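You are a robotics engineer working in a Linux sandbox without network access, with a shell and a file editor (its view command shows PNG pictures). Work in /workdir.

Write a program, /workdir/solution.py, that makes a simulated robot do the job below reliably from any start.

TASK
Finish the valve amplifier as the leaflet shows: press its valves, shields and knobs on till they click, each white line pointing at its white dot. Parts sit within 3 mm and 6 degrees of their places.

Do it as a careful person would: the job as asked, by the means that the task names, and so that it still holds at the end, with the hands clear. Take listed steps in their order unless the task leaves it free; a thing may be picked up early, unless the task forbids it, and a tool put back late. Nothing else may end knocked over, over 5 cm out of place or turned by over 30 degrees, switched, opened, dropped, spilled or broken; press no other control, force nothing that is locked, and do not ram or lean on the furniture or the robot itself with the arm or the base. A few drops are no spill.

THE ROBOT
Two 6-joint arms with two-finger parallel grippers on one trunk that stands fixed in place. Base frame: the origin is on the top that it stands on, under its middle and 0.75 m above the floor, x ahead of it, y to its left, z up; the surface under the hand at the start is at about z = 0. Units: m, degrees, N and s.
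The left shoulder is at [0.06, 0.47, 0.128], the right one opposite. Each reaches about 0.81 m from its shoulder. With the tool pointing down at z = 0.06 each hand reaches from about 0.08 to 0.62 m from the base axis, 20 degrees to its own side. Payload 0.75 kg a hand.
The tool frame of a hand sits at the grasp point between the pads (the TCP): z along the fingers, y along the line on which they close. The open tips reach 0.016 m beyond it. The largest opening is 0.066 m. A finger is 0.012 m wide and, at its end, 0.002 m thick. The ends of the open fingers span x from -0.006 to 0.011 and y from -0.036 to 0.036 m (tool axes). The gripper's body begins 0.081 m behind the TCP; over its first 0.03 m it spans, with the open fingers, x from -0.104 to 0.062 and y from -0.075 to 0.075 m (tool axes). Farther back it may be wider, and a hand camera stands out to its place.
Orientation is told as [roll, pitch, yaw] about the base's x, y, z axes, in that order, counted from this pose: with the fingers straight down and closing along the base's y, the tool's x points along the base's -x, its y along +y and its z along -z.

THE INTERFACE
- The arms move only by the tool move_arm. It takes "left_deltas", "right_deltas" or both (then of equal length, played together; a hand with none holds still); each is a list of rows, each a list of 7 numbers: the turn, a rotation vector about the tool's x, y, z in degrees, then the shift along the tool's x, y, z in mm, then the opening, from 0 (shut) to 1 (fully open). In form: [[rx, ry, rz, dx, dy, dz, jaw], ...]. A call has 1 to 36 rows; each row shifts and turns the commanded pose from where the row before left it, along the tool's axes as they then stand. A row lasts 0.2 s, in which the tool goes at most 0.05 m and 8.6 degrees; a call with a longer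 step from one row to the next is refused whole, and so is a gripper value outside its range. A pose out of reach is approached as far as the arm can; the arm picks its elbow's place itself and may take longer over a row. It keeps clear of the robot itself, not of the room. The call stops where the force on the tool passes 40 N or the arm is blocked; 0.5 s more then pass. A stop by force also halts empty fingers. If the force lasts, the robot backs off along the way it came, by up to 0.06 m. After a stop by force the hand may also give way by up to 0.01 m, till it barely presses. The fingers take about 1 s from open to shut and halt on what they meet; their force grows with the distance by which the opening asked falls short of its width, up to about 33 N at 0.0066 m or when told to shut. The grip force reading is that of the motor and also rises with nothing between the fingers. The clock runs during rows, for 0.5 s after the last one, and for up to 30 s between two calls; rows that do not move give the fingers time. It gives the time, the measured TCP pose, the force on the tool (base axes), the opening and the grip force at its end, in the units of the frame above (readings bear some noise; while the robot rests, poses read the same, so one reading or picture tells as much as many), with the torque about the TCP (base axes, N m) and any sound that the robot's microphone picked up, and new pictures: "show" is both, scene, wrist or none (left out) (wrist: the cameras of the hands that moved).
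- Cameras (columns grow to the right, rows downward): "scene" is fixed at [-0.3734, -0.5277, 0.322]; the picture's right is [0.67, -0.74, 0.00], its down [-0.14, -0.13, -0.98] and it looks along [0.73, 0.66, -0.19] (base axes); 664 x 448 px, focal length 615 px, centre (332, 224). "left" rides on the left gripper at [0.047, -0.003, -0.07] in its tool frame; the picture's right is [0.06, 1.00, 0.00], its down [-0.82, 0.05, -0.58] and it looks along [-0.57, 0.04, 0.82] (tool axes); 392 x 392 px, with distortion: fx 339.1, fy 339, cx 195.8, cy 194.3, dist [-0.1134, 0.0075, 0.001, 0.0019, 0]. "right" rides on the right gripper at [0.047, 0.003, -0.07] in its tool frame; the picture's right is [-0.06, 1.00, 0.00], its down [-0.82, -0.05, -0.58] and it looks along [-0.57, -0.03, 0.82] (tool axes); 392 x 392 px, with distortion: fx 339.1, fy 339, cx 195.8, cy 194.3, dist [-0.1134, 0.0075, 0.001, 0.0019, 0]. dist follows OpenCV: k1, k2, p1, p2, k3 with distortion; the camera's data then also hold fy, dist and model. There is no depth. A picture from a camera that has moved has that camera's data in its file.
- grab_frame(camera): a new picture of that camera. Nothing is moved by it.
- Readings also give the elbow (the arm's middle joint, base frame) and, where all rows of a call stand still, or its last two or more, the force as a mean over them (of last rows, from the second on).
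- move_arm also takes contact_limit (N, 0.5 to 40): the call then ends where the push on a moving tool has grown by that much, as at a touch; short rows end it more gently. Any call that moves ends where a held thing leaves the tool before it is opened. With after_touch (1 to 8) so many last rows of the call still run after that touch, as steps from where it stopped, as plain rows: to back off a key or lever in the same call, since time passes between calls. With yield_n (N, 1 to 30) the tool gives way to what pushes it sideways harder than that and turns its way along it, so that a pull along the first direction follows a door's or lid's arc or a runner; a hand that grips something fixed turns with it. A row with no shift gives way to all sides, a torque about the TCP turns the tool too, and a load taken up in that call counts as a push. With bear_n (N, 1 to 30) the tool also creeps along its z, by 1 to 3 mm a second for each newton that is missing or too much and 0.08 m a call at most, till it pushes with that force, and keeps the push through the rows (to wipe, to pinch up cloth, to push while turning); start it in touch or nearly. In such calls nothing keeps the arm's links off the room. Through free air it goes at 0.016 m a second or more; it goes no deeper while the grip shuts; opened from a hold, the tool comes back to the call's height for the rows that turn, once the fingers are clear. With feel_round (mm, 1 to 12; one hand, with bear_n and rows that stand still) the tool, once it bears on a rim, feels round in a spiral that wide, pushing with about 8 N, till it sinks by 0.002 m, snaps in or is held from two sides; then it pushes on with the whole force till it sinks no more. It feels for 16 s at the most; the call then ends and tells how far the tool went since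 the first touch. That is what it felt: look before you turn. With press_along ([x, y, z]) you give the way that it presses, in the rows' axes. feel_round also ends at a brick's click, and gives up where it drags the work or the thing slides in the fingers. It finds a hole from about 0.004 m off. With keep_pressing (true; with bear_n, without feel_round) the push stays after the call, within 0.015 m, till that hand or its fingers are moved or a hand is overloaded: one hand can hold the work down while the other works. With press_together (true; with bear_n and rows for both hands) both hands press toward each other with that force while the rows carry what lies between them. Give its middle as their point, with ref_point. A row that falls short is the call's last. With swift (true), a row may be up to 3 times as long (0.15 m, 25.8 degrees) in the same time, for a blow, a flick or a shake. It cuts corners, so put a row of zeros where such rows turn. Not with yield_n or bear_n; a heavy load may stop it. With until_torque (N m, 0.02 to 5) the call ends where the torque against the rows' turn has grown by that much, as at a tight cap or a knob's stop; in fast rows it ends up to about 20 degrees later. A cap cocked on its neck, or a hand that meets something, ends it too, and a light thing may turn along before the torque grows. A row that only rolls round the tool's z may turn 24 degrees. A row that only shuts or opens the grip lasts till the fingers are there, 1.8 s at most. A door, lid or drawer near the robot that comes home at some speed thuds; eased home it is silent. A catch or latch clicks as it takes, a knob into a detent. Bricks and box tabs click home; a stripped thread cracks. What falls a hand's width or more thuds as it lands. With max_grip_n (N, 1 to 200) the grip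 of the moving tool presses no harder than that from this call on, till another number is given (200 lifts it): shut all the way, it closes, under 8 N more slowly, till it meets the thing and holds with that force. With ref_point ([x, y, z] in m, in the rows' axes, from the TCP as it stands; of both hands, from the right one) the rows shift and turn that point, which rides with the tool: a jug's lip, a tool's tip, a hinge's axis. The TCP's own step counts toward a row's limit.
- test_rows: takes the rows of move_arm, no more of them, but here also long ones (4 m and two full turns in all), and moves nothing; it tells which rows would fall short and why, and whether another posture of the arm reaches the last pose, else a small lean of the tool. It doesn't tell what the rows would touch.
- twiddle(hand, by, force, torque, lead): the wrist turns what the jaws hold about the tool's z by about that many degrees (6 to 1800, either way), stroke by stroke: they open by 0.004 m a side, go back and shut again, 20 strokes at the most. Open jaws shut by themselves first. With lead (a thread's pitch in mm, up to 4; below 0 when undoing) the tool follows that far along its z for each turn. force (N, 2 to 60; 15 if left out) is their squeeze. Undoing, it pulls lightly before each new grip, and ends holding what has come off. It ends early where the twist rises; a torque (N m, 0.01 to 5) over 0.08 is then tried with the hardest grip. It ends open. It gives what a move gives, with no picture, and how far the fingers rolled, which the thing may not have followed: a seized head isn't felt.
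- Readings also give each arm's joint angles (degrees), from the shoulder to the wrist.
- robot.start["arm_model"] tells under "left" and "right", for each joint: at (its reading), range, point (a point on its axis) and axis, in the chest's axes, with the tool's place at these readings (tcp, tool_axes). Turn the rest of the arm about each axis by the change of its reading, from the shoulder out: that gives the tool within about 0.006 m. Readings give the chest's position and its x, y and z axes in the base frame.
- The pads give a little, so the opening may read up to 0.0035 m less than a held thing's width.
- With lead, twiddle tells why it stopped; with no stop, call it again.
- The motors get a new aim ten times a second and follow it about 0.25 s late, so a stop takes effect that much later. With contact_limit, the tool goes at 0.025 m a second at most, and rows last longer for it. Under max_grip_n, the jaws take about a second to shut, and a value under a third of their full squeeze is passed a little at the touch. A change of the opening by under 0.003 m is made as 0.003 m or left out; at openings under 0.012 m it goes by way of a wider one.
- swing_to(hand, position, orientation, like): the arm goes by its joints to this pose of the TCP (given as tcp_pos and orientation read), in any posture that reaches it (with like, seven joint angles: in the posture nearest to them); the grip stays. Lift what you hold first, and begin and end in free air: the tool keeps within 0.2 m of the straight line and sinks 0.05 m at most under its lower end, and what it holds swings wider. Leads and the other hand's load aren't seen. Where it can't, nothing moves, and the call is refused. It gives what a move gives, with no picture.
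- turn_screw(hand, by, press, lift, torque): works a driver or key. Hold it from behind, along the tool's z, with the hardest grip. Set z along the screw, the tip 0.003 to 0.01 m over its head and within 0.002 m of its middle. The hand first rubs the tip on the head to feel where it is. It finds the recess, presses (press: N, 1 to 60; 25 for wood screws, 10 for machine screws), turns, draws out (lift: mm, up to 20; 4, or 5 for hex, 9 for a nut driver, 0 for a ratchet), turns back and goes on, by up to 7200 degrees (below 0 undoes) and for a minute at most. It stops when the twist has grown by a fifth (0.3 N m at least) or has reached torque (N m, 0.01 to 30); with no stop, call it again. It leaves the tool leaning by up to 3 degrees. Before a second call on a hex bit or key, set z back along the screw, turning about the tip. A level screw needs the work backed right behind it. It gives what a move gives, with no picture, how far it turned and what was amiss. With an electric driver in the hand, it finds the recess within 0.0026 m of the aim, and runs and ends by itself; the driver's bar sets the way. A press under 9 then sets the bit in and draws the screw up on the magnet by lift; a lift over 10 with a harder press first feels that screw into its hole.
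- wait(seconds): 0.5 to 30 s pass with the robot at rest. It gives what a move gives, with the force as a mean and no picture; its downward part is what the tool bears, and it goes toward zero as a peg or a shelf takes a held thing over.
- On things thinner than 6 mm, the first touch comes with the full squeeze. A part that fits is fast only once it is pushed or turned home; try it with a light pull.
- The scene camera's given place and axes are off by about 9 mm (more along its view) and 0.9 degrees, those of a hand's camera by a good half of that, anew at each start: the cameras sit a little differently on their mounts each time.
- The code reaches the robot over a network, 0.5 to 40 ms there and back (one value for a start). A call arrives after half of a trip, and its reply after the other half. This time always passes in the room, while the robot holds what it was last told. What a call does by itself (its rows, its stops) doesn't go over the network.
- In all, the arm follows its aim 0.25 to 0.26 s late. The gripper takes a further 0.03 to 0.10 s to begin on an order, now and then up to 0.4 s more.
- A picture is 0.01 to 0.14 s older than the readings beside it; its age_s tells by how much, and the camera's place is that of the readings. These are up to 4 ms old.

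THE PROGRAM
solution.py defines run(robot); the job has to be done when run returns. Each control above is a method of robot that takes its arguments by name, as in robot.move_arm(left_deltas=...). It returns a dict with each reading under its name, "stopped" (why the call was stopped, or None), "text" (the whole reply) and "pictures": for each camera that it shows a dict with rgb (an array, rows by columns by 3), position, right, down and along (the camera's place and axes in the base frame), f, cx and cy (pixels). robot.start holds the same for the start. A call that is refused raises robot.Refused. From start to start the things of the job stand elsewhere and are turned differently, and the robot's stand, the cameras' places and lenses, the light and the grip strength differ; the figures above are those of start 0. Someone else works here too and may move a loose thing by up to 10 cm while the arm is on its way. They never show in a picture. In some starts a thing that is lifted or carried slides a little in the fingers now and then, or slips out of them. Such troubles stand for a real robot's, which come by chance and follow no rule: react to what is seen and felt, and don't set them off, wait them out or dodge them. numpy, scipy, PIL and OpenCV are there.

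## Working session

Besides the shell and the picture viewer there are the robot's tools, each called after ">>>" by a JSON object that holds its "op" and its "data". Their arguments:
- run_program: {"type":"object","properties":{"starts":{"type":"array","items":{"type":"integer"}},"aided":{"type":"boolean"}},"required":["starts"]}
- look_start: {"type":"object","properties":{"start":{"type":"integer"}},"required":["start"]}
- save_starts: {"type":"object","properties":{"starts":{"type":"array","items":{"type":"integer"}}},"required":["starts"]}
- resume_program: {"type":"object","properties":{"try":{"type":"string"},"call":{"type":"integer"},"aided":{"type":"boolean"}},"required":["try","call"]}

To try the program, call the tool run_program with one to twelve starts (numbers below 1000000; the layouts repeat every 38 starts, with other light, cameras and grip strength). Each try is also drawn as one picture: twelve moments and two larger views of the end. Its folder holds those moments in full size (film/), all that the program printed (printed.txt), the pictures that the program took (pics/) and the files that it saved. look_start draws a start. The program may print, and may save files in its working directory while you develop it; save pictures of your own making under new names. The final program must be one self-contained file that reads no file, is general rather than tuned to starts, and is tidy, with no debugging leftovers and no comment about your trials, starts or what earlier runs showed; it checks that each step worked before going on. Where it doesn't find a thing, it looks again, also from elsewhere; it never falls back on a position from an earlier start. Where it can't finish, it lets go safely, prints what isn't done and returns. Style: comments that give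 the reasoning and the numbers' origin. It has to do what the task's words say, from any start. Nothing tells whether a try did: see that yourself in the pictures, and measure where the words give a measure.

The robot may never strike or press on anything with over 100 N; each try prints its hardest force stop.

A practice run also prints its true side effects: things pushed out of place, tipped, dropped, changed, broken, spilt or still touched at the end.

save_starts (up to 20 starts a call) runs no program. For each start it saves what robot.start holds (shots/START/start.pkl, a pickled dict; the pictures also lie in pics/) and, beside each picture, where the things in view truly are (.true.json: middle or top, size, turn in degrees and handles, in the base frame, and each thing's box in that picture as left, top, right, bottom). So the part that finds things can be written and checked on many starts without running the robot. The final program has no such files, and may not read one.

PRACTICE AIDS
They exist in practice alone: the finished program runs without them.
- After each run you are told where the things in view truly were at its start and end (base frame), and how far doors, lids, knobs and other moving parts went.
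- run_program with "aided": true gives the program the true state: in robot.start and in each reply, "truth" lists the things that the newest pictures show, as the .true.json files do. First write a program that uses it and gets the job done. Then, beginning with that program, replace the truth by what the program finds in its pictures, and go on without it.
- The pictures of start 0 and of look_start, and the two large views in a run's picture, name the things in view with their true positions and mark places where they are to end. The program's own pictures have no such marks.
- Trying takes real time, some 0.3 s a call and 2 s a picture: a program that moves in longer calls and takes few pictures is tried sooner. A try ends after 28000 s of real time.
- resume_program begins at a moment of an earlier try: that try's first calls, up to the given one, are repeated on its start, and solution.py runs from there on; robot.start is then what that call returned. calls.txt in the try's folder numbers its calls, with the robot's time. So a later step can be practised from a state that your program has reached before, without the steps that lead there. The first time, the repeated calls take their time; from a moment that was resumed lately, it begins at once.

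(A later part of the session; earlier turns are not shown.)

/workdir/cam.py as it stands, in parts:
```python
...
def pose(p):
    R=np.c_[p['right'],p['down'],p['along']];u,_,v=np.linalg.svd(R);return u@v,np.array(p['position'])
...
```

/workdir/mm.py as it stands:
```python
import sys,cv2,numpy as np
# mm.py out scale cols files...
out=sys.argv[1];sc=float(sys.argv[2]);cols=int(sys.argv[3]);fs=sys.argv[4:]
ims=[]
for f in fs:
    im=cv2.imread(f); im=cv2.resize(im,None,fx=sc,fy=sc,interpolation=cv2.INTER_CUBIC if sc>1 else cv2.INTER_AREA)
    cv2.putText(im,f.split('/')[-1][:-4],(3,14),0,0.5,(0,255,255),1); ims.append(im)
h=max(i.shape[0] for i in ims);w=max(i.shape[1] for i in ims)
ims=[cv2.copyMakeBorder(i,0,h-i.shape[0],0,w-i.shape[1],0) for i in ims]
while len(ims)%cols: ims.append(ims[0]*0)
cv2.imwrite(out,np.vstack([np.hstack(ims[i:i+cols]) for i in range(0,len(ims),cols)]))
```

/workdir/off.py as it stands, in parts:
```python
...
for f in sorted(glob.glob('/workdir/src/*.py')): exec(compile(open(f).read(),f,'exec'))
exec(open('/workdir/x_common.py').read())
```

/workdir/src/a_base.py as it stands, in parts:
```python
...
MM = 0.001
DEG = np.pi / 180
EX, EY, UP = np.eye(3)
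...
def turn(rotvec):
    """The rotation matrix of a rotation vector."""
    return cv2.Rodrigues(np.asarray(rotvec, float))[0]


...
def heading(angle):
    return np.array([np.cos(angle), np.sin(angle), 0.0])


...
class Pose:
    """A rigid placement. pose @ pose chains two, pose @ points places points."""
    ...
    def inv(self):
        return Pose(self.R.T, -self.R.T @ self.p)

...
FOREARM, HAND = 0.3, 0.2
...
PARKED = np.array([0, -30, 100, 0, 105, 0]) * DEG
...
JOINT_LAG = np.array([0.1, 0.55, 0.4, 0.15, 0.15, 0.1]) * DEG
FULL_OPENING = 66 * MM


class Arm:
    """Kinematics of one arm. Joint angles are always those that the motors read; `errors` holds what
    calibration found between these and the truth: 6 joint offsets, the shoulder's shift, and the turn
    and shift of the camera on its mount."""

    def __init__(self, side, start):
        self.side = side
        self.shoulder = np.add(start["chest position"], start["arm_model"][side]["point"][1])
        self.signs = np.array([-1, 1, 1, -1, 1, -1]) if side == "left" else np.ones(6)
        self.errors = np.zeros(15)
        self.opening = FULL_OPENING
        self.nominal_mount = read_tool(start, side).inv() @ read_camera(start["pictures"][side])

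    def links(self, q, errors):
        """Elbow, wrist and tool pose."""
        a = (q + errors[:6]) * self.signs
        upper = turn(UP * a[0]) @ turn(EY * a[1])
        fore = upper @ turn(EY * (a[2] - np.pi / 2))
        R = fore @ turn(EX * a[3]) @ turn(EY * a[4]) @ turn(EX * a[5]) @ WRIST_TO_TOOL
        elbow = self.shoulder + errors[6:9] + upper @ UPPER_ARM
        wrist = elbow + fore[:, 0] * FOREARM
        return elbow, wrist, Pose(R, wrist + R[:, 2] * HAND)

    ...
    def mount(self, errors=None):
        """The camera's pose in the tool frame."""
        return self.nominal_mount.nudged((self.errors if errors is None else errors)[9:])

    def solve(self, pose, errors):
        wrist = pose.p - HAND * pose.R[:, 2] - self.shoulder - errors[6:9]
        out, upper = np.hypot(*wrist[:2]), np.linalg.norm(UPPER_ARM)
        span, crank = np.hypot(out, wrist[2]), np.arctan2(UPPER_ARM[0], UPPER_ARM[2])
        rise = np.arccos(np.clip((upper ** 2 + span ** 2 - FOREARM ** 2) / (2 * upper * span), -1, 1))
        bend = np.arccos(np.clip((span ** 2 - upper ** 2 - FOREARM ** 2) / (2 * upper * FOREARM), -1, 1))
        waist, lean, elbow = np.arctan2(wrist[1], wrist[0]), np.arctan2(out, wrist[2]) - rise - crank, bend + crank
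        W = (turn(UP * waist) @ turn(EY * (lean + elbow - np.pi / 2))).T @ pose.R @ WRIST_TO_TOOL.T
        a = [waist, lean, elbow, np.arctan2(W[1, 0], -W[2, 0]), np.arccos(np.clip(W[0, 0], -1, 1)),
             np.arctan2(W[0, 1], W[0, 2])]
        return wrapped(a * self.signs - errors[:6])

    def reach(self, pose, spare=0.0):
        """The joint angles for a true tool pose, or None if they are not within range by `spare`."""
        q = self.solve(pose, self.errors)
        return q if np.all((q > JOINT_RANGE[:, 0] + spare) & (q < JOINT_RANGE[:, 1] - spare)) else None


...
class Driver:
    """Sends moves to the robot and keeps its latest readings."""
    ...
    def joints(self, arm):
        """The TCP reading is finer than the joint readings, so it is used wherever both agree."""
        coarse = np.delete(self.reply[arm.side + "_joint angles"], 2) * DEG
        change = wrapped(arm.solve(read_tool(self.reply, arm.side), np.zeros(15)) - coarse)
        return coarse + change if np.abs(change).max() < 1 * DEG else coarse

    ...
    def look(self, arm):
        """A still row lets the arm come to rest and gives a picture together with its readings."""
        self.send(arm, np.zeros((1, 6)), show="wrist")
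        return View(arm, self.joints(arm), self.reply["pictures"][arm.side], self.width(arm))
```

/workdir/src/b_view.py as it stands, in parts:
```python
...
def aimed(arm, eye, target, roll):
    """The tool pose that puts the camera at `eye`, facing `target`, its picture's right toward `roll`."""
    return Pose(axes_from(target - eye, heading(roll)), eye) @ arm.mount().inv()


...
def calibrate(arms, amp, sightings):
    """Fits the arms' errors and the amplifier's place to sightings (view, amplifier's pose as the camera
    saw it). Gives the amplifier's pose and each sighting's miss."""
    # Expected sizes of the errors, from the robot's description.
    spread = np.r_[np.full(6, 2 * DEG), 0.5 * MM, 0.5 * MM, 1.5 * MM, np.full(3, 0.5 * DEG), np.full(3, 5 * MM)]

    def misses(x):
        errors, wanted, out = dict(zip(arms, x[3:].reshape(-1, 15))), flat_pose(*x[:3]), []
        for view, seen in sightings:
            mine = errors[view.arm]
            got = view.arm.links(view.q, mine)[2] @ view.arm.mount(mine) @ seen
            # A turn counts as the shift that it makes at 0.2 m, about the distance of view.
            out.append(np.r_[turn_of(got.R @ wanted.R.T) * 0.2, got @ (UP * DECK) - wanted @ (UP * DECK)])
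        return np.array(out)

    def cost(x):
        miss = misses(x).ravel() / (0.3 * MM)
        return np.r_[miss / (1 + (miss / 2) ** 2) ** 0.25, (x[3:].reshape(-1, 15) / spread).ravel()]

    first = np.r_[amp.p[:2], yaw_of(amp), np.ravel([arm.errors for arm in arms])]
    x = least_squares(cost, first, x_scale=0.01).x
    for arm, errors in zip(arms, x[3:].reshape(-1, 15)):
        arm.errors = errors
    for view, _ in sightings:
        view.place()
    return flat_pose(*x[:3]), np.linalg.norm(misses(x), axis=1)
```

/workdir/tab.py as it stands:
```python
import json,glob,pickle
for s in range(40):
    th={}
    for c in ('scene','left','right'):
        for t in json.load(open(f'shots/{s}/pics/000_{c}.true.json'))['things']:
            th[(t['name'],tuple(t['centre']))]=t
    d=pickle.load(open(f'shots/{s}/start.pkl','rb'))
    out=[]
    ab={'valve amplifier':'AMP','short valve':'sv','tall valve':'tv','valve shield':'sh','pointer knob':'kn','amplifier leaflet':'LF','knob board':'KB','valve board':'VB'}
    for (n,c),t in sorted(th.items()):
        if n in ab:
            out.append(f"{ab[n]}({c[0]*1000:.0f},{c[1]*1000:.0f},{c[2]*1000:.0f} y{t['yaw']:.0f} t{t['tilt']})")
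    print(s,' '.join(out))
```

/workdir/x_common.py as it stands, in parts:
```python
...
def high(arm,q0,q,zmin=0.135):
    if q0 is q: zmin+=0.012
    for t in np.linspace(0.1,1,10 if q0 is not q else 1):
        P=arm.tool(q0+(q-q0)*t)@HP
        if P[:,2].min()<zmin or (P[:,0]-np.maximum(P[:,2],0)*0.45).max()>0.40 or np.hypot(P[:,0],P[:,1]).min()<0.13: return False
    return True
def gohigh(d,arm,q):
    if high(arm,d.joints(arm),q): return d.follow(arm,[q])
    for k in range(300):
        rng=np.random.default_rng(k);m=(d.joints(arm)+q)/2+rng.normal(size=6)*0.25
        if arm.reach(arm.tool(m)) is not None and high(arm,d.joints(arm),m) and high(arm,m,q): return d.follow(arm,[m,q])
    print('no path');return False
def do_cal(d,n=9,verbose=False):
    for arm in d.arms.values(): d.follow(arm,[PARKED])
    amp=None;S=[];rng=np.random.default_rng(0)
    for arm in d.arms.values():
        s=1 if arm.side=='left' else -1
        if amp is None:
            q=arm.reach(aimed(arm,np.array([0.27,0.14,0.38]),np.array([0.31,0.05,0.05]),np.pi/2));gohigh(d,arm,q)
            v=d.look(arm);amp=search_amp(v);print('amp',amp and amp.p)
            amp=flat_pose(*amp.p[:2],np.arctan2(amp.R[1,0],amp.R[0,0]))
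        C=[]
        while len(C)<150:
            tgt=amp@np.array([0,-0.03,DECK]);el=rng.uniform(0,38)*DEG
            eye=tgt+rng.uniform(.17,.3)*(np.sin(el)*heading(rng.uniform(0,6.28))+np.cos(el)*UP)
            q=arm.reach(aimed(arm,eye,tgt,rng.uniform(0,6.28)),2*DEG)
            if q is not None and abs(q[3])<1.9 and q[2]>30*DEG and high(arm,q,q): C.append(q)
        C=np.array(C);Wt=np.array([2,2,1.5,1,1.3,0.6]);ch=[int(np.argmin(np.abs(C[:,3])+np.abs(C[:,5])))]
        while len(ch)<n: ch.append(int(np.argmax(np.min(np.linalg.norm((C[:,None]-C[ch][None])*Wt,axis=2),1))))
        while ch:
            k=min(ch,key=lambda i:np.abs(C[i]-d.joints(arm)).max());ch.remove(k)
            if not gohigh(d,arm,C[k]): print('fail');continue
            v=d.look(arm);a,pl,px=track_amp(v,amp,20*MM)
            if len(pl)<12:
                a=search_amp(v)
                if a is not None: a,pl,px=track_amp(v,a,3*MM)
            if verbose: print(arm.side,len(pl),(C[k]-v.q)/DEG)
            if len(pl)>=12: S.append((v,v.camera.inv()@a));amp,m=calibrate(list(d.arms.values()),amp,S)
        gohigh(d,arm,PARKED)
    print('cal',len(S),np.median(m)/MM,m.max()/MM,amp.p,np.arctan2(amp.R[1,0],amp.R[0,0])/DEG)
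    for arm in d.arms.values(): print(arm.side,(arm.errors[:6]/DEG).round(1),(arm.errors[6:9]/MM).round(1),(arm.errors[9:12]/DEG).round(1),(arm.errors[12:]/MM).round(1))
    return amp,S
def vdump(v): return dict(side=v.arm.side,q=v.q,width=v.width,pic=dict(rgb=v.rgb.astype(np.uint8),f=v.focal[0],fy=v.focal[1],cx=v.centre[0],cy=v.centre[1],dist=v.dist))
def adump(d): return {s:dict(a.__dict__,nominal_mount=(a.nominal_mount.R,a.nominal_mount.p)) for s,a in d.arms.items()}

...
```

```bash
cd /workdir && python3 - <<'E'
import re
s=open('src/a_base.py').read()
s=s.replace('''calibration found between these and the truth: 6 joint offsets, the shoulder's shift, and the turn
    and shift of the camera on its mount."""''','''calibration found between these and the truth: 6 joint offsets, the shoulder's shift (3) and tilt (2),
    and the turn (3) and shift (3) of the camera on its mount."""''')
s=s.replace("self.errors = np.zeros(15)","self.errors = NO_ERRORS")
s=s.replace("np.zeros(15)","NO_ERRORS")
s=s.replace("FULL_OPENING = 66 * MM\n","FULL_OPENING = 66 * MM\nNO_ERRORS = np.zeros(17)\n")
s=s.replace("upper = turn(UP * a[0]) @ turn(EY * a[1])","upper = turn([*errors[9:11], 0]) @ turn(UP * a[0]) @ turn(EY * a[1])")
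s=s.replace("(self.errors if errors is None else errors)[9:])","(self.errors if errors is None else errors)[11:])")
s=s.replace('''        wrist = pose.p - HAND * pose.R[:, 2] - self.shoulder - errors[6:9]
''','''        pose = Pose(turn([*errors[9:11], 0]), self.shoulder + errors[6:9]).inv() @ pose
        wrist = pose.p - HAND * pose.R[:, 2]
''')
open('src/a_base.py','w').write(s)
s=open('src/b_view.py').read()
s=s.replace("spread = np.r_[np.full(6, 2 * DEG), 0.5 * MM, 0.5 * MM, 1.5 * MM, np.full(3, 0.5 * DEG), np.full(3, 5 * MM)]","spread = np.repeat([2 * DEG, 4 * MM, 1.5 * MM, 0.3 * DEG, 0.5 * DEG, 5 * MM], [6, 2, 1, 2, 3, 3])")
s=s.replace("reshape(-1, 15)","reshape(len(arms), -1)")
open('src/b_view.py','w').write(s)
s=open('x_common.py').read()
s=s.replace("(arm.errors[9:12]/DEG).round(1),(arm.errors[12:]/MM).round(1)","(arm.errors[9:14]/DEG).round(1),(arm.errors[14:]/MM).round(1)")
open('x_common.py','w').write(s)
E
cat e5.py e6.py; python3 tab.py 4; cat shots/4/pics/*scene*.true.json | head -60; ls runs runs/005_start4/pics | head -80
```

```text
def run(robot):
    d=Driver(robot);t0=time.process_time()
    amp,S=do_cal(d,verbose=False);print('cpu',time.process_time()-t0)
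    arm=d.arms['left'];rng=np.random.default_rng(1)
    for k in range(4):
        T=Pose(turn(rng.normal(size=3)*0.2)@np.diag([-1.,1,-1]),[0.3,0.1+0.06*k,0.19]);gohigh(d,arm,arm.reach(T));o=[]
        for i in range(5):
            o.append(d.tool(arm).gap(T)[0]);d.follow(arm,[arm.reach(T)])
        d.reply=robot.wait(seconds=10);o.append(d.tool(arm).gap(T)[0]);T=T.shifted(-UP*0.02);d.follow(arm,[arm.reach(T)])
        print((np.array(o)/MM).round(1),'down',(d.tool(arm).p-T.p)/MM)
    pickle.dump(dict(arms=adump(d),amp=(amp.R,amp.p),S=[(vdump(v),a,b) for v,a,b in S]),open('cal.pkl','wb'))
def run(robot):
    b=J(robot); h='left'
    def qm(): return ik(h,*b.pose(h))
    b.goq('right',np.radians([0,-30,100,0,105,0]))
    for p in([0.3,0.3,0.19],[0.3,0.03,0.17]):
        R=rpy2R([10,10,0]);q=ik(h,R,np.array(p));o=[]
        for s in(1,-1,1,-1):
            b.goq(h,q+np.radians(3)*s*np.array([1,-1,1,1,1,1]),rest=0);b.goq(h,q,rest=1);o.append(qm()-q)
        o=np.degrees(o);print('b',((o[0]+o[2]-o[1]-o[3])/4).round(2),'mid',o.mean(0).round(2))
        o=[]
        for s in(1,-1):
            b.goq(h,q+np.radians(3)*s,rest=0);b.goq(h,q,rest=1);o.append(qm()-q)
        o=np.degrees(o);print('b',((o[0]-o[1])/2).round(2),'mid',o.mean(0).round(2))
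    o=[]
    for k in range(4): b.last=robot.wait(seconds=.5);o.append(np.degrees(qm()-q).round(2))
    print(np.array(o))
    for s in(1,-1):
        b.goq(h,q+np.radians(3)*s,rest=0);rows=[]
        for k in range(8): rows+=b.rows(h,*fk(h,q+np.radians([.5,1.3,.8,.5,.6,.5])*s*(1-k/8)*(-1)**(k+1)))
        rows+=b.rows(h,*fk(h,q)); b.last=robot.move_arm(left_deltas=rows);print('dither',np.degrees(qm()-q).round(2))
0 LF(541,-11,133 y-92 t0) KB(274,-167,4 y-86 t0) kn(207,-119,17 y-117 t0) kn(223,-233,17 y-47 t0) kn(257,-117,17 y-168 t0) sv(186,321,15 y172 t92) sv(268,238,45 y-95 t0) tv(338,232,58 y-95 t0) tv(360,426,15 y-106 t91) AMP(272,54,51 y-92 t0) VB(306,266,12 y-95 t0) sh(337,-159,27 y156 t90) sh(352,-262,19 y-90 t90)
1 LF(574,167,133 y-87 t0) KB(286,-163,4 y-92 t0) kn(207,-188,17 y-43 t0) kn(232,-122,17 y-92 t0) kn(285,-84,11 y177 t88) sv(218,381,15 y97 t92) sv(279,187,15 y-82 t92) tv(330,296,58 y-90 t0) tv(345,180,49 y75 t34) AMP(305,50,51 y-90 t0) VB(295,265,12 y-90 t0) sh(319,-218,27 y65 t90) sh(373,-128,26 y3 t102)
2 LF(578,30,133 y-84 t0) KB(295,-162,4 y-90 t0) kn(198,-164,11 y-89 t88) kn(262,-198,17 y89 t0) kn(283,-146,17 y170 t0) sv(242,382,15 y179 t92) sv(255,185,20 y-49 t105) tv(366,129,15 y90 t91) tv(471,342,15 y5 t91) AMP(313,22,51 y-180 t0) VB(295,265,12 y-90 t0) sh(323,-192,27 y87 t90) sh(345,-128,46 y-90 t0)
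3 LF(584,-2,133 y-97 t0) KB(304,-153,4 y-81 t0) kn(240,-202,17 y-161 t0) kn(244,-123,17 y-81 t0) kn(286,-69,11 y-7 t88) sv(260,234,45 y-90 t0) sv(260,296,45 y-90 t0) tv(330,234,58 y-90 t0) tv(354,359,15 y82 t91) AMP(345,69,51 y-87 t0) VB(295,265,12 y-90 t0) sh(321,-174,27 y-58 t90) sh(348,-112,46 y-81 t0)
4 LF(595,32,133 y-85 t0) KB(309,-192,4 y-94 t0) kn(205,-204,11 y89 t88) kn(237,-163,17 y163 t0) kn(297,-191,17 y-94 t0) sv(260,234,45 y-90 t0) sv(260,296,45 y-90 t0) tv(330,234,58 y-90 t0) tv(330,296,58 y-90 t0) AMP(306,58,51 y-19 t0) VB(295,265,12 y-90 t0) sh(356,-229,46 y-94 t0) sh(361,-161,46 y-94 t0)
5 LF(589,115,133 y-91 t0) KB(295,-162,4 y-90 t0) kn(193,-219,11 y88 t88) kn(205,-102,13 y-86 t27) sv(164,228,15 y87 t92) sv(241,178,15 y-87 t92) tv(362,342,15 y-120 t91) tv(392,195,15 y-61 t91) AMP(305,50,51 y-90 t0) VB(295,265,12 y-90 t0) sh(347,-240,24 y-157 t81) sh(366,-134,26 y115 t89)
6 LF(553,28,133 y-90 t0) KB(295,-162,4 y-90 t0) kn(240,-202,17 y-90 t0) kn(256,-106,17 y92 t0) kn(280,-151,17 y38 t0) sv(260,234,45 y-90 t0) sv(268,345,15 y75 t92) tv(319,376,15 y-173 t91) tv(443,262,15 y-179 t91) AMP(279,46,51 y5 t0) VB(295,265,12 y-90 t0) sh(314,-270,18 y-93 t90) sh(355,-142,27 y135 t90)
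7 LF(558,120,133 y-98 t0) KB(292,-214,4 y-86 t0) kn(212,-134,11 y9 t88) kn(219,-255,17 y105 t0) kn(279,-156,17 y11 t0) sv(265,114,15 y-94 t92) sv(288,294,15 y72 t92) tv(330,246,58 y-90 t0) tv(345,124,15 y-120 t91) AMP(272,5,51 y-4 t0) VB(295,215,12 y-90 t0) sh(365,-115,18 y94 t90) sh(388,-291,19 y-92 t90)
8 kn(242,-30,17 y-93 t0) kn(247,-75,17 y5 t0) kn(293,15,11 y-12 t88) sv(204,403,15 y172 t92) sv(285,286,38 y165 t31) tv(329,531,15 y-92 t91) tv(379,290,15 y-65 t90) AMP(305,150,51 y-90 t0) sh(343,-109,46 y-93 t0) sh(388,-51,24 y60 t100)
9 LF(571,-39,133 y-88 t0) KB(310,-162,4 y-79 t0) kn(208,-236,9 y21 t0) kn(230,-161,17 y154 t0) kn(309,-131,17 y7 t0) sv(143,353,15 y-15 t92) sv(260,234,45 y-90 t0) tv(330,234,58 y-90 t0) tv(397,289,15 y-8 t90) AMP(321,62,51 y86 t0) VB(295,265,12 y-90 t0) sh(352,-119,46 y-79 t0) sh(371,-248,18 y-106 t90)
10 LF(564,125,133 y-86 t0) KB(288,-171,4 y-81 t0) kn(218,-121,17 y-50 t0) kn(232,-191,17 y-115 t0) kn(283,-147,17 y-173 t0) sv(266,237,45 y-91 t0) sv(268,299,45 y-91 t0) tv(326,187,15 y-94 t91) tv(343,345,15 y-102 t91) AMP(305,50,51 y-90 t0) VB(302,267,12 y-91 t0) sh(351,-229,26 y-22 t102) sh(353,-118,26 y165 t91)
11 LF(550,-15,133 y-97 t0) KB(260,-149,4 y-101 t0) kn(207,-202,17 y-165 t0) kn(209,-155,17 y56 t0) kn(265,-95,17 y-164 t0) sv(244,377,15 y13 t92) sv(269,241,45 y-87 t0) tv(335,306,58 y-87 t0) tv(338,244,58 y-87 t0) AMP(276,60,51 y13 t0) VB(302,273,12 y-87 t0) sh(263,-200,27 y140 t90) sh(407,-143,19 y154 t90)
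12 LF(553,-109,133 y-83 t0) KB(313,-258,4 y-88 t0) kn(237,-322,17 y-53 t0) kn(245,-209,17 y-37 t0) kn(295,-279,17 y-85 t0) sv(260,196,45 y-90 t0) sv(301,85,38 y148 t29) tv(330,196,58 y-90 t0) tv(373,80,15 y-84 t91) AMP(305,-50,51 y-90 t0) VB(295,165,12 y-90 t0) sh(355,-251,27 y-153 t90) sh(358,-371,19 y-82 t90)
13 LF(563,-42,133 y-82 t0) KB(293,-164,4 y-96 t0) kn(224,-194,17 y175 t0) kn(242,-119,17 y-96 t0) kn(282,-116,17 y12 t0) sv(260,234,45 y-90 t0) sv(260,296,45 y-90 t0) tv(342,176,15 y-90 t91) tv(460,284,15 y179 t91) AMP(305,50,51 y-90 t0) VB(295,265,12 y-90 t0) sh(366,-131,26 y-165 t90) sh(379,-201,25 y-65 t101)
14 LF(542,157,133 y-98 t0) KB(295,-162,4 y-90 t0) kn(246,-158,17 y-11 t0) kn(257,-107,17 y-29 t0) kn(302,-86,13 y79 t26) sv(232,359,15 y106 t92) sv(247,180,15 y-102 t92) tv(330,234,58 y-90 t0) tv(330,296,58 y-90 t0) AMP(305,50,51 y-90 t0) VB(295,265,12 y-90 t0) sh(345,-128,46 y-90 t0) sh(470,-243,19 y162 t90)
15 LF(578,61,133 y-93 t0) KB(306,-163,4 y-86 t0) kn(235,-191,17 y-79 t0) kn(294,-168,17 y57 t0) kn(309,-105,17 y-179 t0) sv(155,328,15 y81 t92) sv(170,257,15 y176 t92) tv(325,228,58 y-94 t0) tv(330,289,58 y-94 t0) AMP(317,46,51 y98 t0) VB(292,261,12 y-94 t0) sh(354,-125,46 y-86 t0) sh(371,-234,24 y-165 t82)
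16 LF(573,37,133 y-92 t0) KB(310,-106,4 y-98 t0) kn(221,-91,13 y165 t25) kn(245,-130,17 y-75 t0) kn(312,-120,17 y29 t0) sv(181,343,15 y-106 t92) sv(248,403,15 y87 t92) tv(330,346,58 y-90 t0) tv(489,308,15 y5 t91) AMP(271,98,51 y177 t0) VB(295,315,12 y-90 t0) sh(324,-199,18 y-111 t90) sh(386,-28,19 y77 t90)
17 LF(579,-18,133 y-97 t0) KB(295,-162,4 y-90 t0) kn(223,-192,17 y12 t0) kn(224,-99,17 y42 t0) kn(283,-162,17 y-90 t0) sv(158,232,15 y26 t92) sv(260,296,45 y-90 t0) tv(318,182,15 y-101 t91) tv(478,292,15 y-3 t91) AMP(305,50,51 y-90 t0) VB(295,265,12 y-90 t0) sh(306,-102,26 y163 t90) sh(346,-233,25 y-25 t100)
18 LF(584,83,133 y-85 t0) KB(287,-171,4 y-97 t0) kn(207,-225,17 y-24 t0) kn(237,-124,17 y-97 t0) kn(284,-130,17 y86 t0) sv(198,152,15 y80 t92) sv(239,384,15 y9 t92) tv(307,173,42 y-64 t48) tv(366,373,15 y177 t91) AMP(355,32,51 y-89 t0) VB(295,265,12 y-90 t0) sh(340,-143,46 y-97 t0) sh(348,-212,26 y-166 t91)
19 LF(542,-128,133 y-95 t0) KB(295,-262,4 y-90 t0) kn(223,-336,13 y16 t33) kn(240,-222,17 y-90 t0) kn(274,-277,17 y16 t0) sv(125,306,15 y133 t92) sv(260,134,45 y-90 t0) tv(377,190,48 y-180 t0) tv(457,108,15 y174 t90) AMP(305,-50,51 y-90 t0) VB(295,165,12 y-90 t0) sh(305,-207,26 y167 t89) sh(353,-304,26 y-158 t89)
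20 LF(564,72,133 y-92 t0) KB(303,-153,4 y-91 t0) kn(238,-169,17 y146 t0) kn(248,-113,17 y-91 t0) kn(291,-153,17 y-91 t0) sv(260,296,45 y-90 t0) sv(277,182,33 y-141 t47) tv(330,296,58 y-90 t0) tv(451,208,15 y170 t91) AMP(311,41,51 y-89 t0) VB(295,265,12 y-90 t0) sh(339,-236,19 y-94 t90) sh(378,-122,26 y107 t91)
21 LF(538,114,133 y-82 t0) KB(281,-154,4 y-99 t0) kn(216,-88,17 y89 t0) kn(220,-186,17 y-99 t0) kn(269,-152,17 y-99 t0) sv(240,414,15 y-79 t92) sv(260,234,45 y-90 t0) tv(341,180,49 y-7 t34) tv(341,378,15 y0 t91) AMP(305,50,51 y-90 t0) VB(295,265,12 y-90 t0) sh(279,-201,26 y135 t91) sh(353,-80,18 y88 t90)
22 LF(593,57,133 y-98 t0) KB(302,-162,4 y-98 t0) kn(196,-182,11 y65 t88) kn(279,-101,17 y-65 t0) kn(290,-160,17 y-98 t0) sv(230,343,15 y-103 t92) sv(234,181,15 y-89 t92) tv(330,234,58 y-90 t0) tv(470,322,15 y-179 t91) AMP(314,48,51 y2 t0) VB(295,265,12 y-90 t0) sh(323,-213,26 y178 t89) sh(356,-135,46 y-98 t0)
23 LF(521,-55,133 y-99 t0) KB(214,-270,4 y-94 t0) kn(159,-270,17 y27 t0) kn(162,-226,17 y-94 t0) kn(207,-219,17 y34 t0) sv(210,134,45 y-90 t0) sv(210,196,45 y-90 t0) tv(291,288,15 y13 t91) tv(366,159,15 y89 t91) AMP(268,-26,51 y-89 t0) VB(245,165,12 y-90 t0) sh(217,-277,27 y144 t90) sh(263,-223,26 y-102 t90)
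24 LF(588,74,133 y-83 t0) KB(295,-162,4 y-90 t0) kn(206,-95,13 y-112 t34) kn(298,-117,17 y32 t0) sv(262,233,45 y-90 t0) sv(298,361,15 y66 t92) tv(332,234,58 y-90 t0) tv(371,365,15 y86 t91) AMP(307,37,51 y-174 t0) VB(297,265,12 y-90 t0) sh(345,-128,46 y-90 t0) sh(366,-189,26 y-146 t91)
25 LF(580,87,133 y-90 t0) KB(293,-167,4 y-96 t0) kn(223,-130,17 y148 t0) kn(234,-201,17 y-96 t0) kn(312,-124,17 y8 t0) sv(261,277,45 y-89 t0) sv(262,215,45 y-89 t0) tv(331,278,58 y-89 t0) tv(332,216,58 y-89 t0) AMP(312,71,51 y1 t0) VB(296,246,12 y-89 t0) sh(388,-246,18 y-63 t90) sh(428,-122,19 y-5 t90)
26 LF(579,10,133 y-79 t0) KB(301,-211,4 y-89 t0) kn(245,-172,17 y-89 t0) kn(266,-260,17 y60 t0) kn(289,-211,17 y-89 t0) sv(257,326,15 y173 t92) sv(263,186,45 y-86 t0) tv(329,253,58 y-86 t0) tv(333,192,58 y-86 t0) AMP(320,20,51 y-92 t0) VB(296,220,12 y-86 t0) sh(353,-253,27 y117 t90) sh(453,-153,19 y-179 t90)
27 LF(548,-136,133 y-88 t0) KB(292,-260,4 y-93 t0) kn(274,-232,17 y161 t0) kn(303,-186,13 y13 t31) sv(153,218,15 y8 t91) sv(268,86,15 y-91 t92) tv(412,245,15 y101 t91) tv(505,138,15 y5 t91) AMP(305,-50,51 y-90 t0) VB(295,165,12 y-90 t0) sh(328,-240,27 y162 t90) sh(345,-334,26 y-102 t102)
28 LF(553,64,133 y-93 t0) KB(308,-162,4 y-77 t0) kn(242,-120,17 y172 t0) kn(275,-176,17 y-173 t0) kn(294,-72,11 y-172 t88) sv(195,238,15 y-173 t91) sv(260,296,45 y-90 t0) tv(323,185,15 y87 t91) tv(330,296,58 y-90 t0) AMP(305,50,51 y-90 t0) VB(295,265,12 y-90 t0) sh(358,-209,26 y-61 t91) sh(367,-127,26 y-119 t91)
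29 LF(581,139,133 y-98 t0) KB(295,-167,4 y-104 t0) kn(216,-91,9 y-1 t0) kn(232,-193,17 y-104 t0) kn(288,-154,17 y-106 t0) sv(190,291,15 y-176 t92) sv(271,187,38 y-87 t34) tv(330,296,58 y-90 t0) tv(368,176,15 y-89 t91) AMP(305,50,51 y-90 t0) VB(295,265,12 y-90 t0) sh(317,-208,26 y169 t91) sh(374,-136,26 y98 t91)
30 LF(580,135,133 y-95 t0) KB(298,-164,4 y-97 t0) kn(238,-198,17 y-97 t0) kn(238,-158,17 y176 t0) kn(314,-81,11 y-177 t88) sv(177,231,15 y-172 t91) sv(189,397,15 y-74 t92) tv(330,234,58 y-90 t0) tv(330,296,58 y-90 t0) AMP(351,60,51 y92 t0) VB(295,265,12 y-90 t0) sh(343,-204,46 y-97 t0) sh(368,-108,26 y148 t89)
31 LF(554,52,133 y-91 t0) KB(301,-125,4 y-85 t0) kn(235,-157,17 y-80 t0) kn(254,-65,17 y109 t0) kn(289,-126,17 y-85 t0) sv(262,284,45 y-90 t0) sv(266,421,15 y-4 t92) tv(332,283,58 y-90 t0) tv(333,345,58 y-90 t0) AMP(301,107,51 y-16 t0) VB(298,314,12 y-90 t0) sh(308,-149,26 y110 t90) sh(361,-74,26 y-137 t90)
32 LF(566,70,133 y-86 t0) KB(301,-157,4 y-91 t0) kn(236,-206,17 y-144 t0) kn(265,-102,17 y147 t0) kn(289,-157,17 y-91 t0) sv(105,203,15 y-177 t92) sv(263,320,45 y-87 t0) tv(336,261,58 y-87 t0) tv(352,429,15 y-92 t91) AMP(320,76,51 y-87 t0) VB(299,291,12 y-87 t0) sh(331,-109,27 y-103 t90) sh(350,-192,46 y-91 t0)
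33 LF(574,146,133 y-87 t0) KB(258,-171,4 y-77 t0) kn(213,-222,17 y-77 t0) kn(217,-88,9 y-42 t0) kn(262,-186,17 y-93 t0) sv(205,265,20 y-172 t105) sv(260,296,45 y-90 t0) tv(330,234,58 y-90 t0) tv(330,296,58 y-90 t0) AMP(299,68,51 y-91 t0) VB(295,265,12 y-90 t0) sh(316,-119,26 y162 t91) sh(333,-201,26 y152 t90)
34 LF(592,-39,133 y-83 t0) KB(274,-150,4 y-93 t0) kn(217,-187,17 y-93 t0) kn(221,-107,17 y-93 t0) kn(273,-98,17 y-92 t0) sv(260,234,45 y-90 t0) sv(260,296,45 y-90 t0) tv(330,234,58 y-90 t0) tv(431,329,15 y-169 t91) AMP(307,74,51 y-10 t0) VB(295,265,12 y-90 t0) sh(291,-206,27 y121 t90) sh(325,-119,46 y-93 t0)
35 LF(544,143,133 y-82 t0) KB(302,-164,4 y-94 t0) kn(248,-158,17 y103 t0) kn(257,-203,17 y142 t0) kn(290,-163,17 y-94 t0) sv(220,182,15 y-91 t91) sv(260,296,45 y-90 t0) tv(330,234,58 y-90 t0) tv(330,296,58 y-90 t0) AMP(305,50,51 y-90 t0) VB(295,265,12 y-90 t0) sh(324,-108,26 y-163 t89) sh(367,-222,26 y-178 t89)
36 kn(235,-16,17 y-85 t0) kn(265,-101,17 y28 t0) kn(295,-25,17 y32 t0) sv(242,448,15 y100 t92) sv(261,333,45 y-92 t0) tv(331,331,58 y-92 t0) tv(335,503,15 y-101 t91) AMP(305,163,51 y-85 t0) sh(340,-14,46 y-85 t0) sh(461,-58,18 y-173 t90)
37 LF(573,76,133 y-94 t0) KB(295,-162,4 y-90 t0) kn(240,-122,17 y-90 t0) kn(241,-214,17 y92 t0) kn(260,-165,17 y-13 t0) sv(260,234,45 y-90 t0) sv(260,296,45 y-90 t0) tv(330,296,58 y-90 t0) tv(441,244,15 y-179 t90) AMP(337,37,51 y-91 t0) VB(295,265,12 y-90 t0) sh(345,-128,46 y-90 t0) sh(372,-210,27 y67 t90)
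38 LF(541,-11,133 y-92 t0) KB(274,-167,4 y-86 t0) kn(207,-119,17 y-117 t0) kn(223,-233,17 y-47 t0) kn(257,-117,17 y-168 t0) sv(186,321,15 y172 t92) sv(268,238,45 y-95 t0) tv(338,232,58 y-95 t0) tv(360,426,15 y-106 t91) AMP(272,54,51 y-92 t0) VB(306,266,12 y-95 t0) sh(337,-159,27 y156 t90) sh(352,-262,19 y-90 t90)
39 LF(574,167,133 y-87 t0) KB(286,-163,4 y-92 t0) kn(207,-188,17 y-43 t0) kn(232,-122,17 y-92 t0) kn(285,-84,11 y177 t88) sv(218,381,15 y97 t92) sv(279,188,15 y-82 t92) tv(330,296,58 y-90 t0) tv(345,180,49 y75 t34) AMP(305,50,51 y-90 t0) VB(295,265,12 y-90 t0) sh(319,-218,27 y65 t90) sh(373,-127,26 y3 t102)
{"time_s": 0.0, "things": [{"name": "valve amplifier", "centre": [0.306, 0.058, 0.051], "size": [0.222, 0.184, 0.102], "yaw": -19.0, "tilt": 0, "foot_top_z": [0.0, 0.102], "box": [176, 219, 391, 356]}, {"name": "short valve", "centre": [0.26, 0.296, 0.045], "size": [0.03, 0.03, 0.069], "yaw": -90.0, "tilt": 0, "foot_top_z": [0.01, 0.079], "box": [237, 360, 269, 418]}, {"name": "short valve", "centre": [0.26, 0.234, 0.045], "size": [0.03, 0.03, 0.069], "yaw": -90.0, "tilt": 0, "foot_top_z": [0.01, 0.079], "box": [260, 324, 288, 377]}, {"name": "tall valve", "centre": [0.33, 0.296, 0.058], "size": [0.03, 0.03, 0.095], "yaw": -90.0, "tilt": 0, "foot_top_z": [0.01, 0.105], "box": [167, 326, 204, 405]}, {"name": "tall valve", "centre": [0.33, 0.234, 0.058], "size": [0.03, 0.03, 0.095], "yaw": -90.0, "tilt": 0, "foot_top_z": [0.01, 0.105], "box": [196, 293, 228, 366]}, {"name": "valve shield", "centre": [0.361, -0.161, 0.046], "size": [0.037, 0.037, 0.076], "yaw": -94.0, "tilt": 0, "foot_top_z": [0.008, 0.084], "box": [285, 174, 307, 224]}, {"name": "valve shield", "centre": [0.356, -0.229, 0.046], "size": [0.037, 0.037, 0.076], "yaw": -94.0, "tilt": 0, "foot_top_z":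 [0.008, 0.084], "box": [300, 161, 321, 208]}, {"name": "pointer knob", "centre": [0.237, -0.163, 0.017], "size": [0.022, 0.022, 0.018], "yaw": 163.0, "tilt": 0, "foot_top_z": [0.008, 0.026], "box": [361, 215, 376, 231]}, {"name": "pointer knob", "centre": [0.297, -0.191, 0.017], "size": [0.022, 0.022, 0.018], "yaw": -94.0, "tilt": 0, "foot_top_z": [0.008, 0.026], "box": [331, 205, 345, 219]}, {"name": "pointer knob", "centre": [0.205, -0.204, 0.011], "size": [0.022, 0.022, 0.018], "yaw": 89.0, "tilt": 88, "foot_top_z": [-0.004, 0.026], "box": [386, 210, 398, 225]}, {"name": "knob board", "centre": [0.309, -0.192, 0.004], "size": [0.13, 0.16, 0.008], "yaw": -94.0, "tilt": 0, "foot_top_z": [0.0, 0.008], "box": [275, 198, 386, 243]}, {"name": "valve board", "centre": [0.295, 0.265, 0.012], "size": [0.125, 0.145, 0.023], "yaw": -90.0, "tilt": 0, "foot_top_z": [0.0, 0.023], "box": [143, 340, 315, 448]}, {"name": "amplifier leaflet", "centre": [0.595, 0.032, 0.133], "size": [0.42, 0.193, 0.265], "yaw": -85.0, "tilt": 0, "foot_top_z": [0.0, 0.265], "box": [0, 53, 217, 351]}, {"name": "red plug", "centre": [0.262, -0.291, 0.007], "size": [0.014, 0.014, 0.073], "yaw": 90.0, "tilt": 90, "foot_top_z": [0.0, 0.014], "box": [350, 192, 389, 201]}, {"name": "red patch lead", "centre": [0.392, -0.312, 0.003], "corners": [[0.296, -0.333, 0.007], [0.466, -0.335, 0.002], [0.47, -0.299, 0.002], [0.296, -0.291, 0.007]], "top_z": 0.007, "box": [262, 178, 355, 196]}, {"name": "red plug", "centre": [0.262, -0.333, 0.007], "size": [0.014, 0.014, 0.073], "yaw": 90.0, "tilt": 90, "foot_top_z": [0.0, 0.014], "box": [355, 183, 393, 192]}]}runs:
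002_start1
004_start1
005_start4
006_start1
006_start2
006_start4
007_start4
008_start4
009_start36
009_start4
009_start8
010_start1
010_start4

runs/005_start4/pics:
000_left.json
000_left.png
000_right.json
000_right.png
000_scene.json
000_scene.png
005_left.json
005_left.png
007_left.json
007_left.png
010_left.json
010_left.png
011_right.json
011_right.png
013_left.json
013_left.png
015_left.json
015_left.png
016_right.json
016_right.png
020_left.json
020_left.png
021_right.json
021_right.png
023_left.json
023_left.png
024_right.json
024_right.png
```

>>> {"op": "look_start", "data": {"start": 4}}

```text
clock: 0.0
left_tcp_pos: [0.2964, 0.1932, 0.3046]
left_orientation: [0.7, 0.6, -0.1]
left_ft_force: [-0.1, -0.9, -0.3]
left_ft_torque: [0.0, 0.02, 0.01]
left_width: 0.0659
left_grip_force: 0.1
left_joint angles: [49.5, 3.7, 0.0, 70.7, 0.0, 106.6, 49.4]
left_elbow: [0.1111, 0.41, 0.424]
right_tcp_pos: [0.3434, -0.0819, 0.241]
right_orientation: [-0.8, 0.6, 0.2]
right_ft_force: [0.5, -1.1, -0.3]
right_ft_torque: [0.01, 0.04, 0.01]
right_width: 0.0659
right_grip_force: 0.0
right_joint angles: [53.8, 28.1, 0.0, 47.2, 0.1, 105.7, 53.6]
right_elbow: [0.175, -0.313, 0.3648]
chest position: [-0.0002, 0.0001, 0.1282]
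chest axes: [[1.0, 0.0004, 0.0], [-0.0004, 1.0, 0.0], [0.0, 0.0, 1.0]]
pictures: runs/011_start4/pics/000_scene.png, runs/011_start4/pics/000_right.png, runs/011_start4/pics/000_left.png
```

```bash
cd /workdir && python3 mm.py v/a.png 1.5 3 runs/011_start4/pics/000_scene.png runs/011_start4/pics/000_left.png runs/011_start4/pics/000_right.png; ls runs/004_start1/pics/*.png; python3 mm.py v/b.png 1 4 runs/005_start4/pics/0[012]*_left.png
```

```text
runs/004_start1/pics/000_left.png
runs/004_start1/pics/000_right.png
runs/004_start1/pics/000_scene.png
runs/004_start1/pics/003_left.png
runs/004_start1/pics/005_left.png
runs/004_start1/pics/008_left.png
runs/004_start1/pics/010_left.png
runs/004_start1/pics/012_left.png
runs/004_start1/pics/015_left.png
runs/004_start1/pics/017_left.png
runs/004_start1/pics/019_left.png
runs/004_start1/pics/021_left.png
runs/004_start1/pics/024_left.png
runs/004_start1/pics/026_left.png
runs/004_start1/pics/030_left.png
runs/004_start1/pics/032_left.png
runs/004_start1/pics/034_right.png
runs/004_start1/pics/037_right.png
runs/004_start1/pics/039_right.png
runs/004_start1/pics/041_right.png
runs/004_start1/pics/042_scene.png
```

View /workdir/v/a.png

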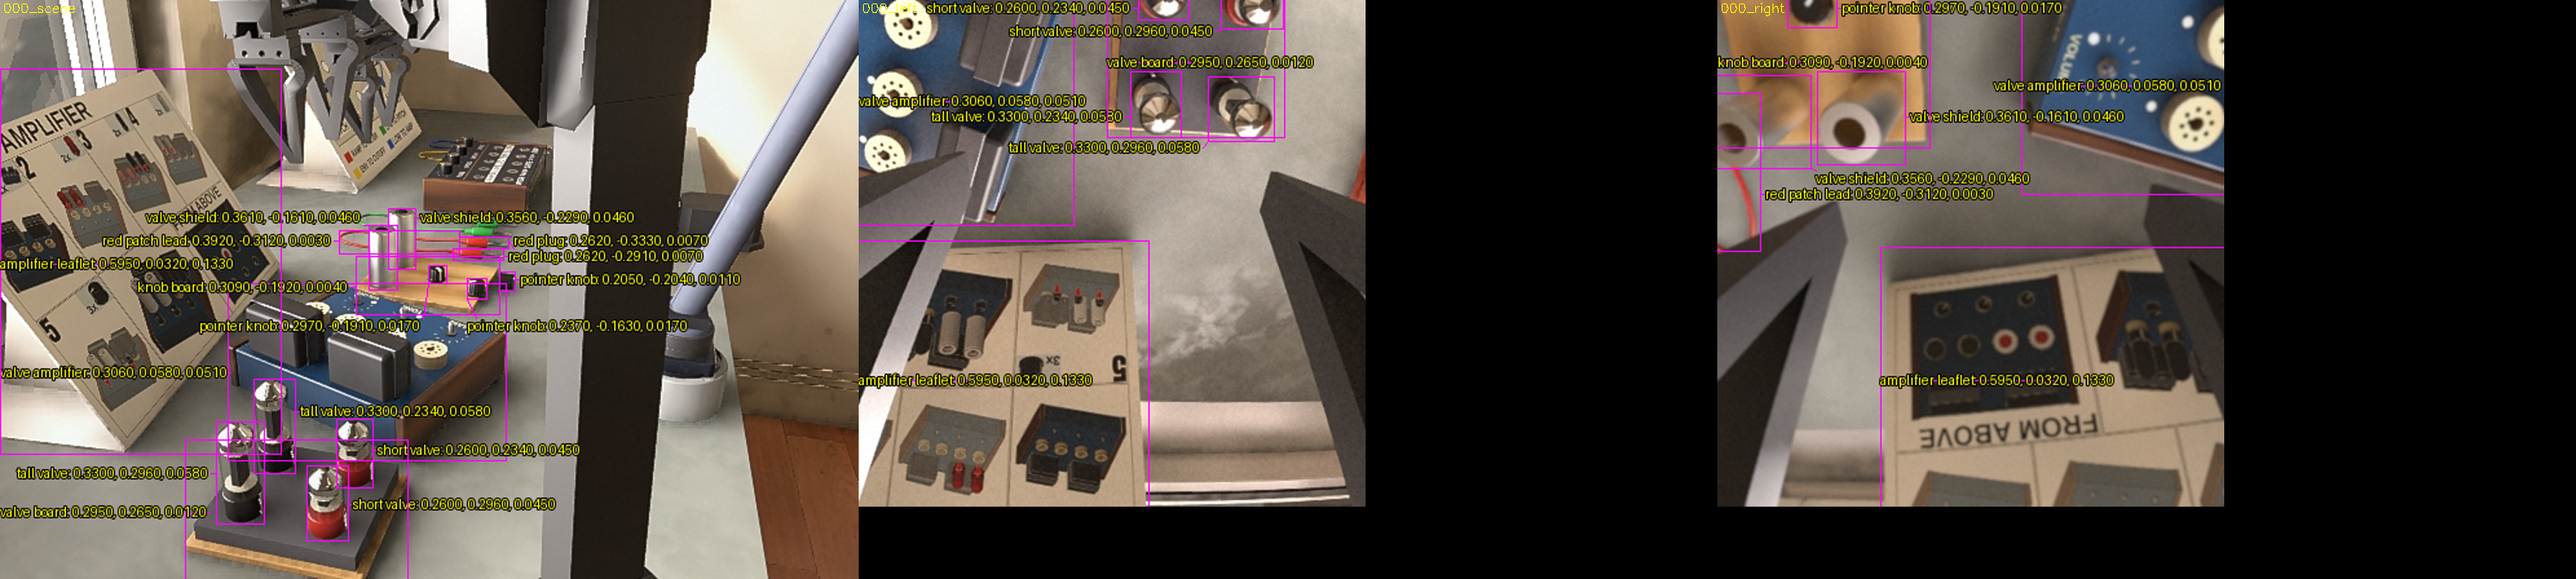

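View /workdir/v/b.png

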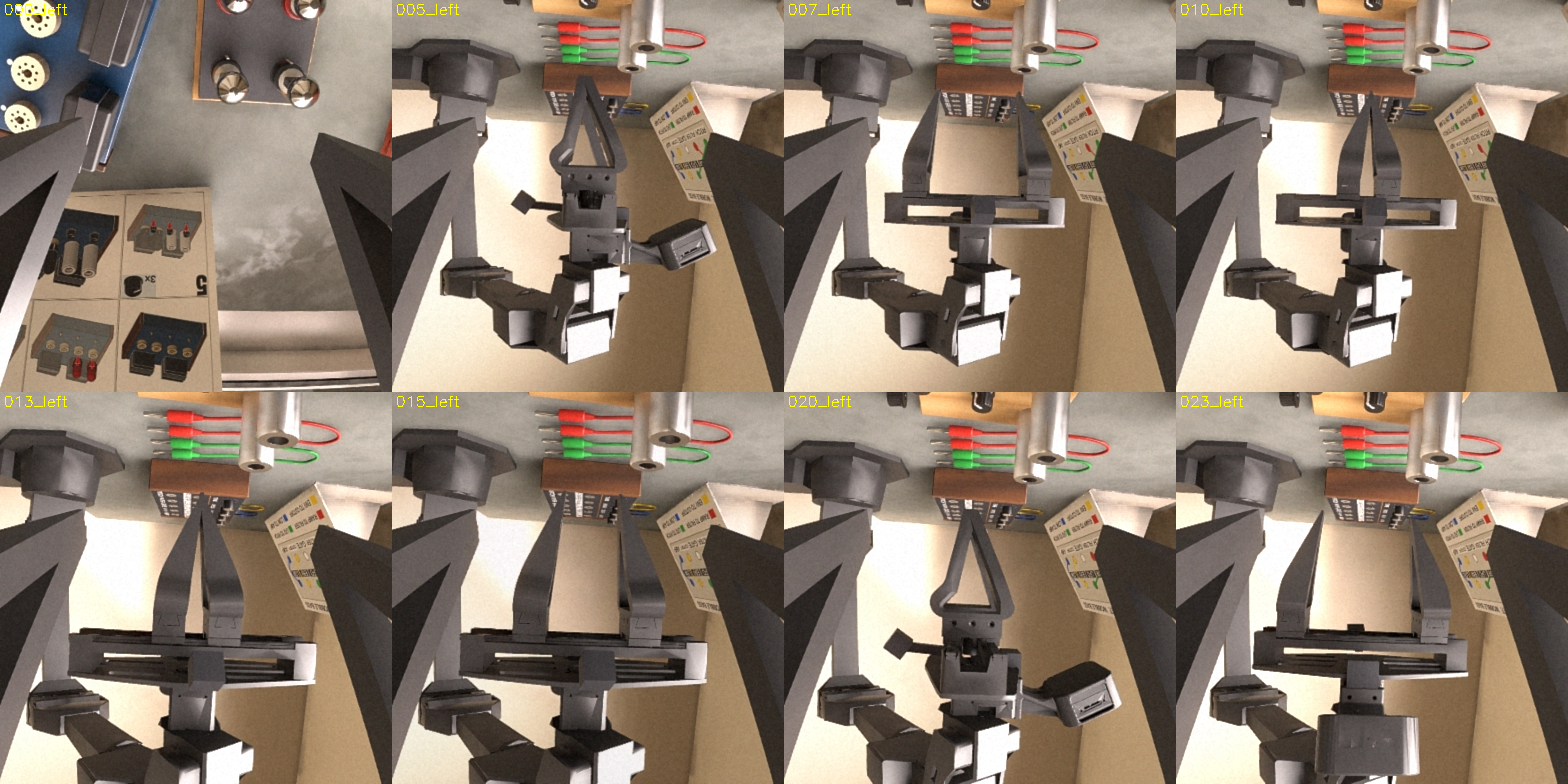

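```bash
cd /workdir && cat > e7.py <<'E'
def run(robot):
    d=Driver(robot);t0=time.process_time()
    amp,S=do_cal(d);print('cpu',time.process_time()-t0)
    V=[];rng=np.random.default_rng(1)
    for side,tgts in(('left',[(0.295,0.265,0.05),amp@np.array([0,0.03,0.07])]),('right',[(0.35,-0.195,0.04),(0.23,-0.185,0.015),amp@np.array([0,-0.06,0.06])])):
        arm=d.arms[side]
        for ti,t in enumerate(tgts):
            t=np.array(t)
            for az in np.arange(0,360,45)*DEG:
                best=None
                for k in range(400):
                    el=rng.uniform(20,70)*DEG;r=rng.uniform(.13,.26)
                    eye=t+r*(np.sin(el)*heading(az)+np.cos(el)*UP)
                    q=arm.reach(aimed(arm,eye,t,rng.uniform(0,6.28)),2*DEG)
                    if q is not None and abs(q[3])<2.2 and high(arm,q,q,0.115) and (best is None or el-4*r>best[0]): best=(el-4*r,q)
                if best is None: continue
                if gohigh(d,arm,best[1],0.115): v=d.look(arm);V.append(dict(vdump(v),tag=(side,ti,az)))
        gohigh(d,arm,PARKED,0.115)
    pickle.dump(dict(arms=adump(d),amp=(amp.R,amp.p),S=[(vdump(v),a.R,a.p) for v,a in S],V=V),open('cal.pkl','wb'))
E
python3 - <<'E'
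s=open('/workdir/x_common.py').read()
s=s.replace("def gohigh(d,arm,q):\n    if high(arm,d.joints(arm),q)","def gohigh(d,arm,q,z=0.135):\n    if high(arm,d.joints(arm),q,z)").replace("high(arm,d.joints(arm),m) and high(arm,m,q)","high(arm,d.joints(arm),m,z) and high(arm,m,q,z)")
open('/workdir/x_common.py','w').write(s)
E
cat src/a_base.py src/b_view.py x_common.py e7.py > solution.py
```

```text
(no output)
```

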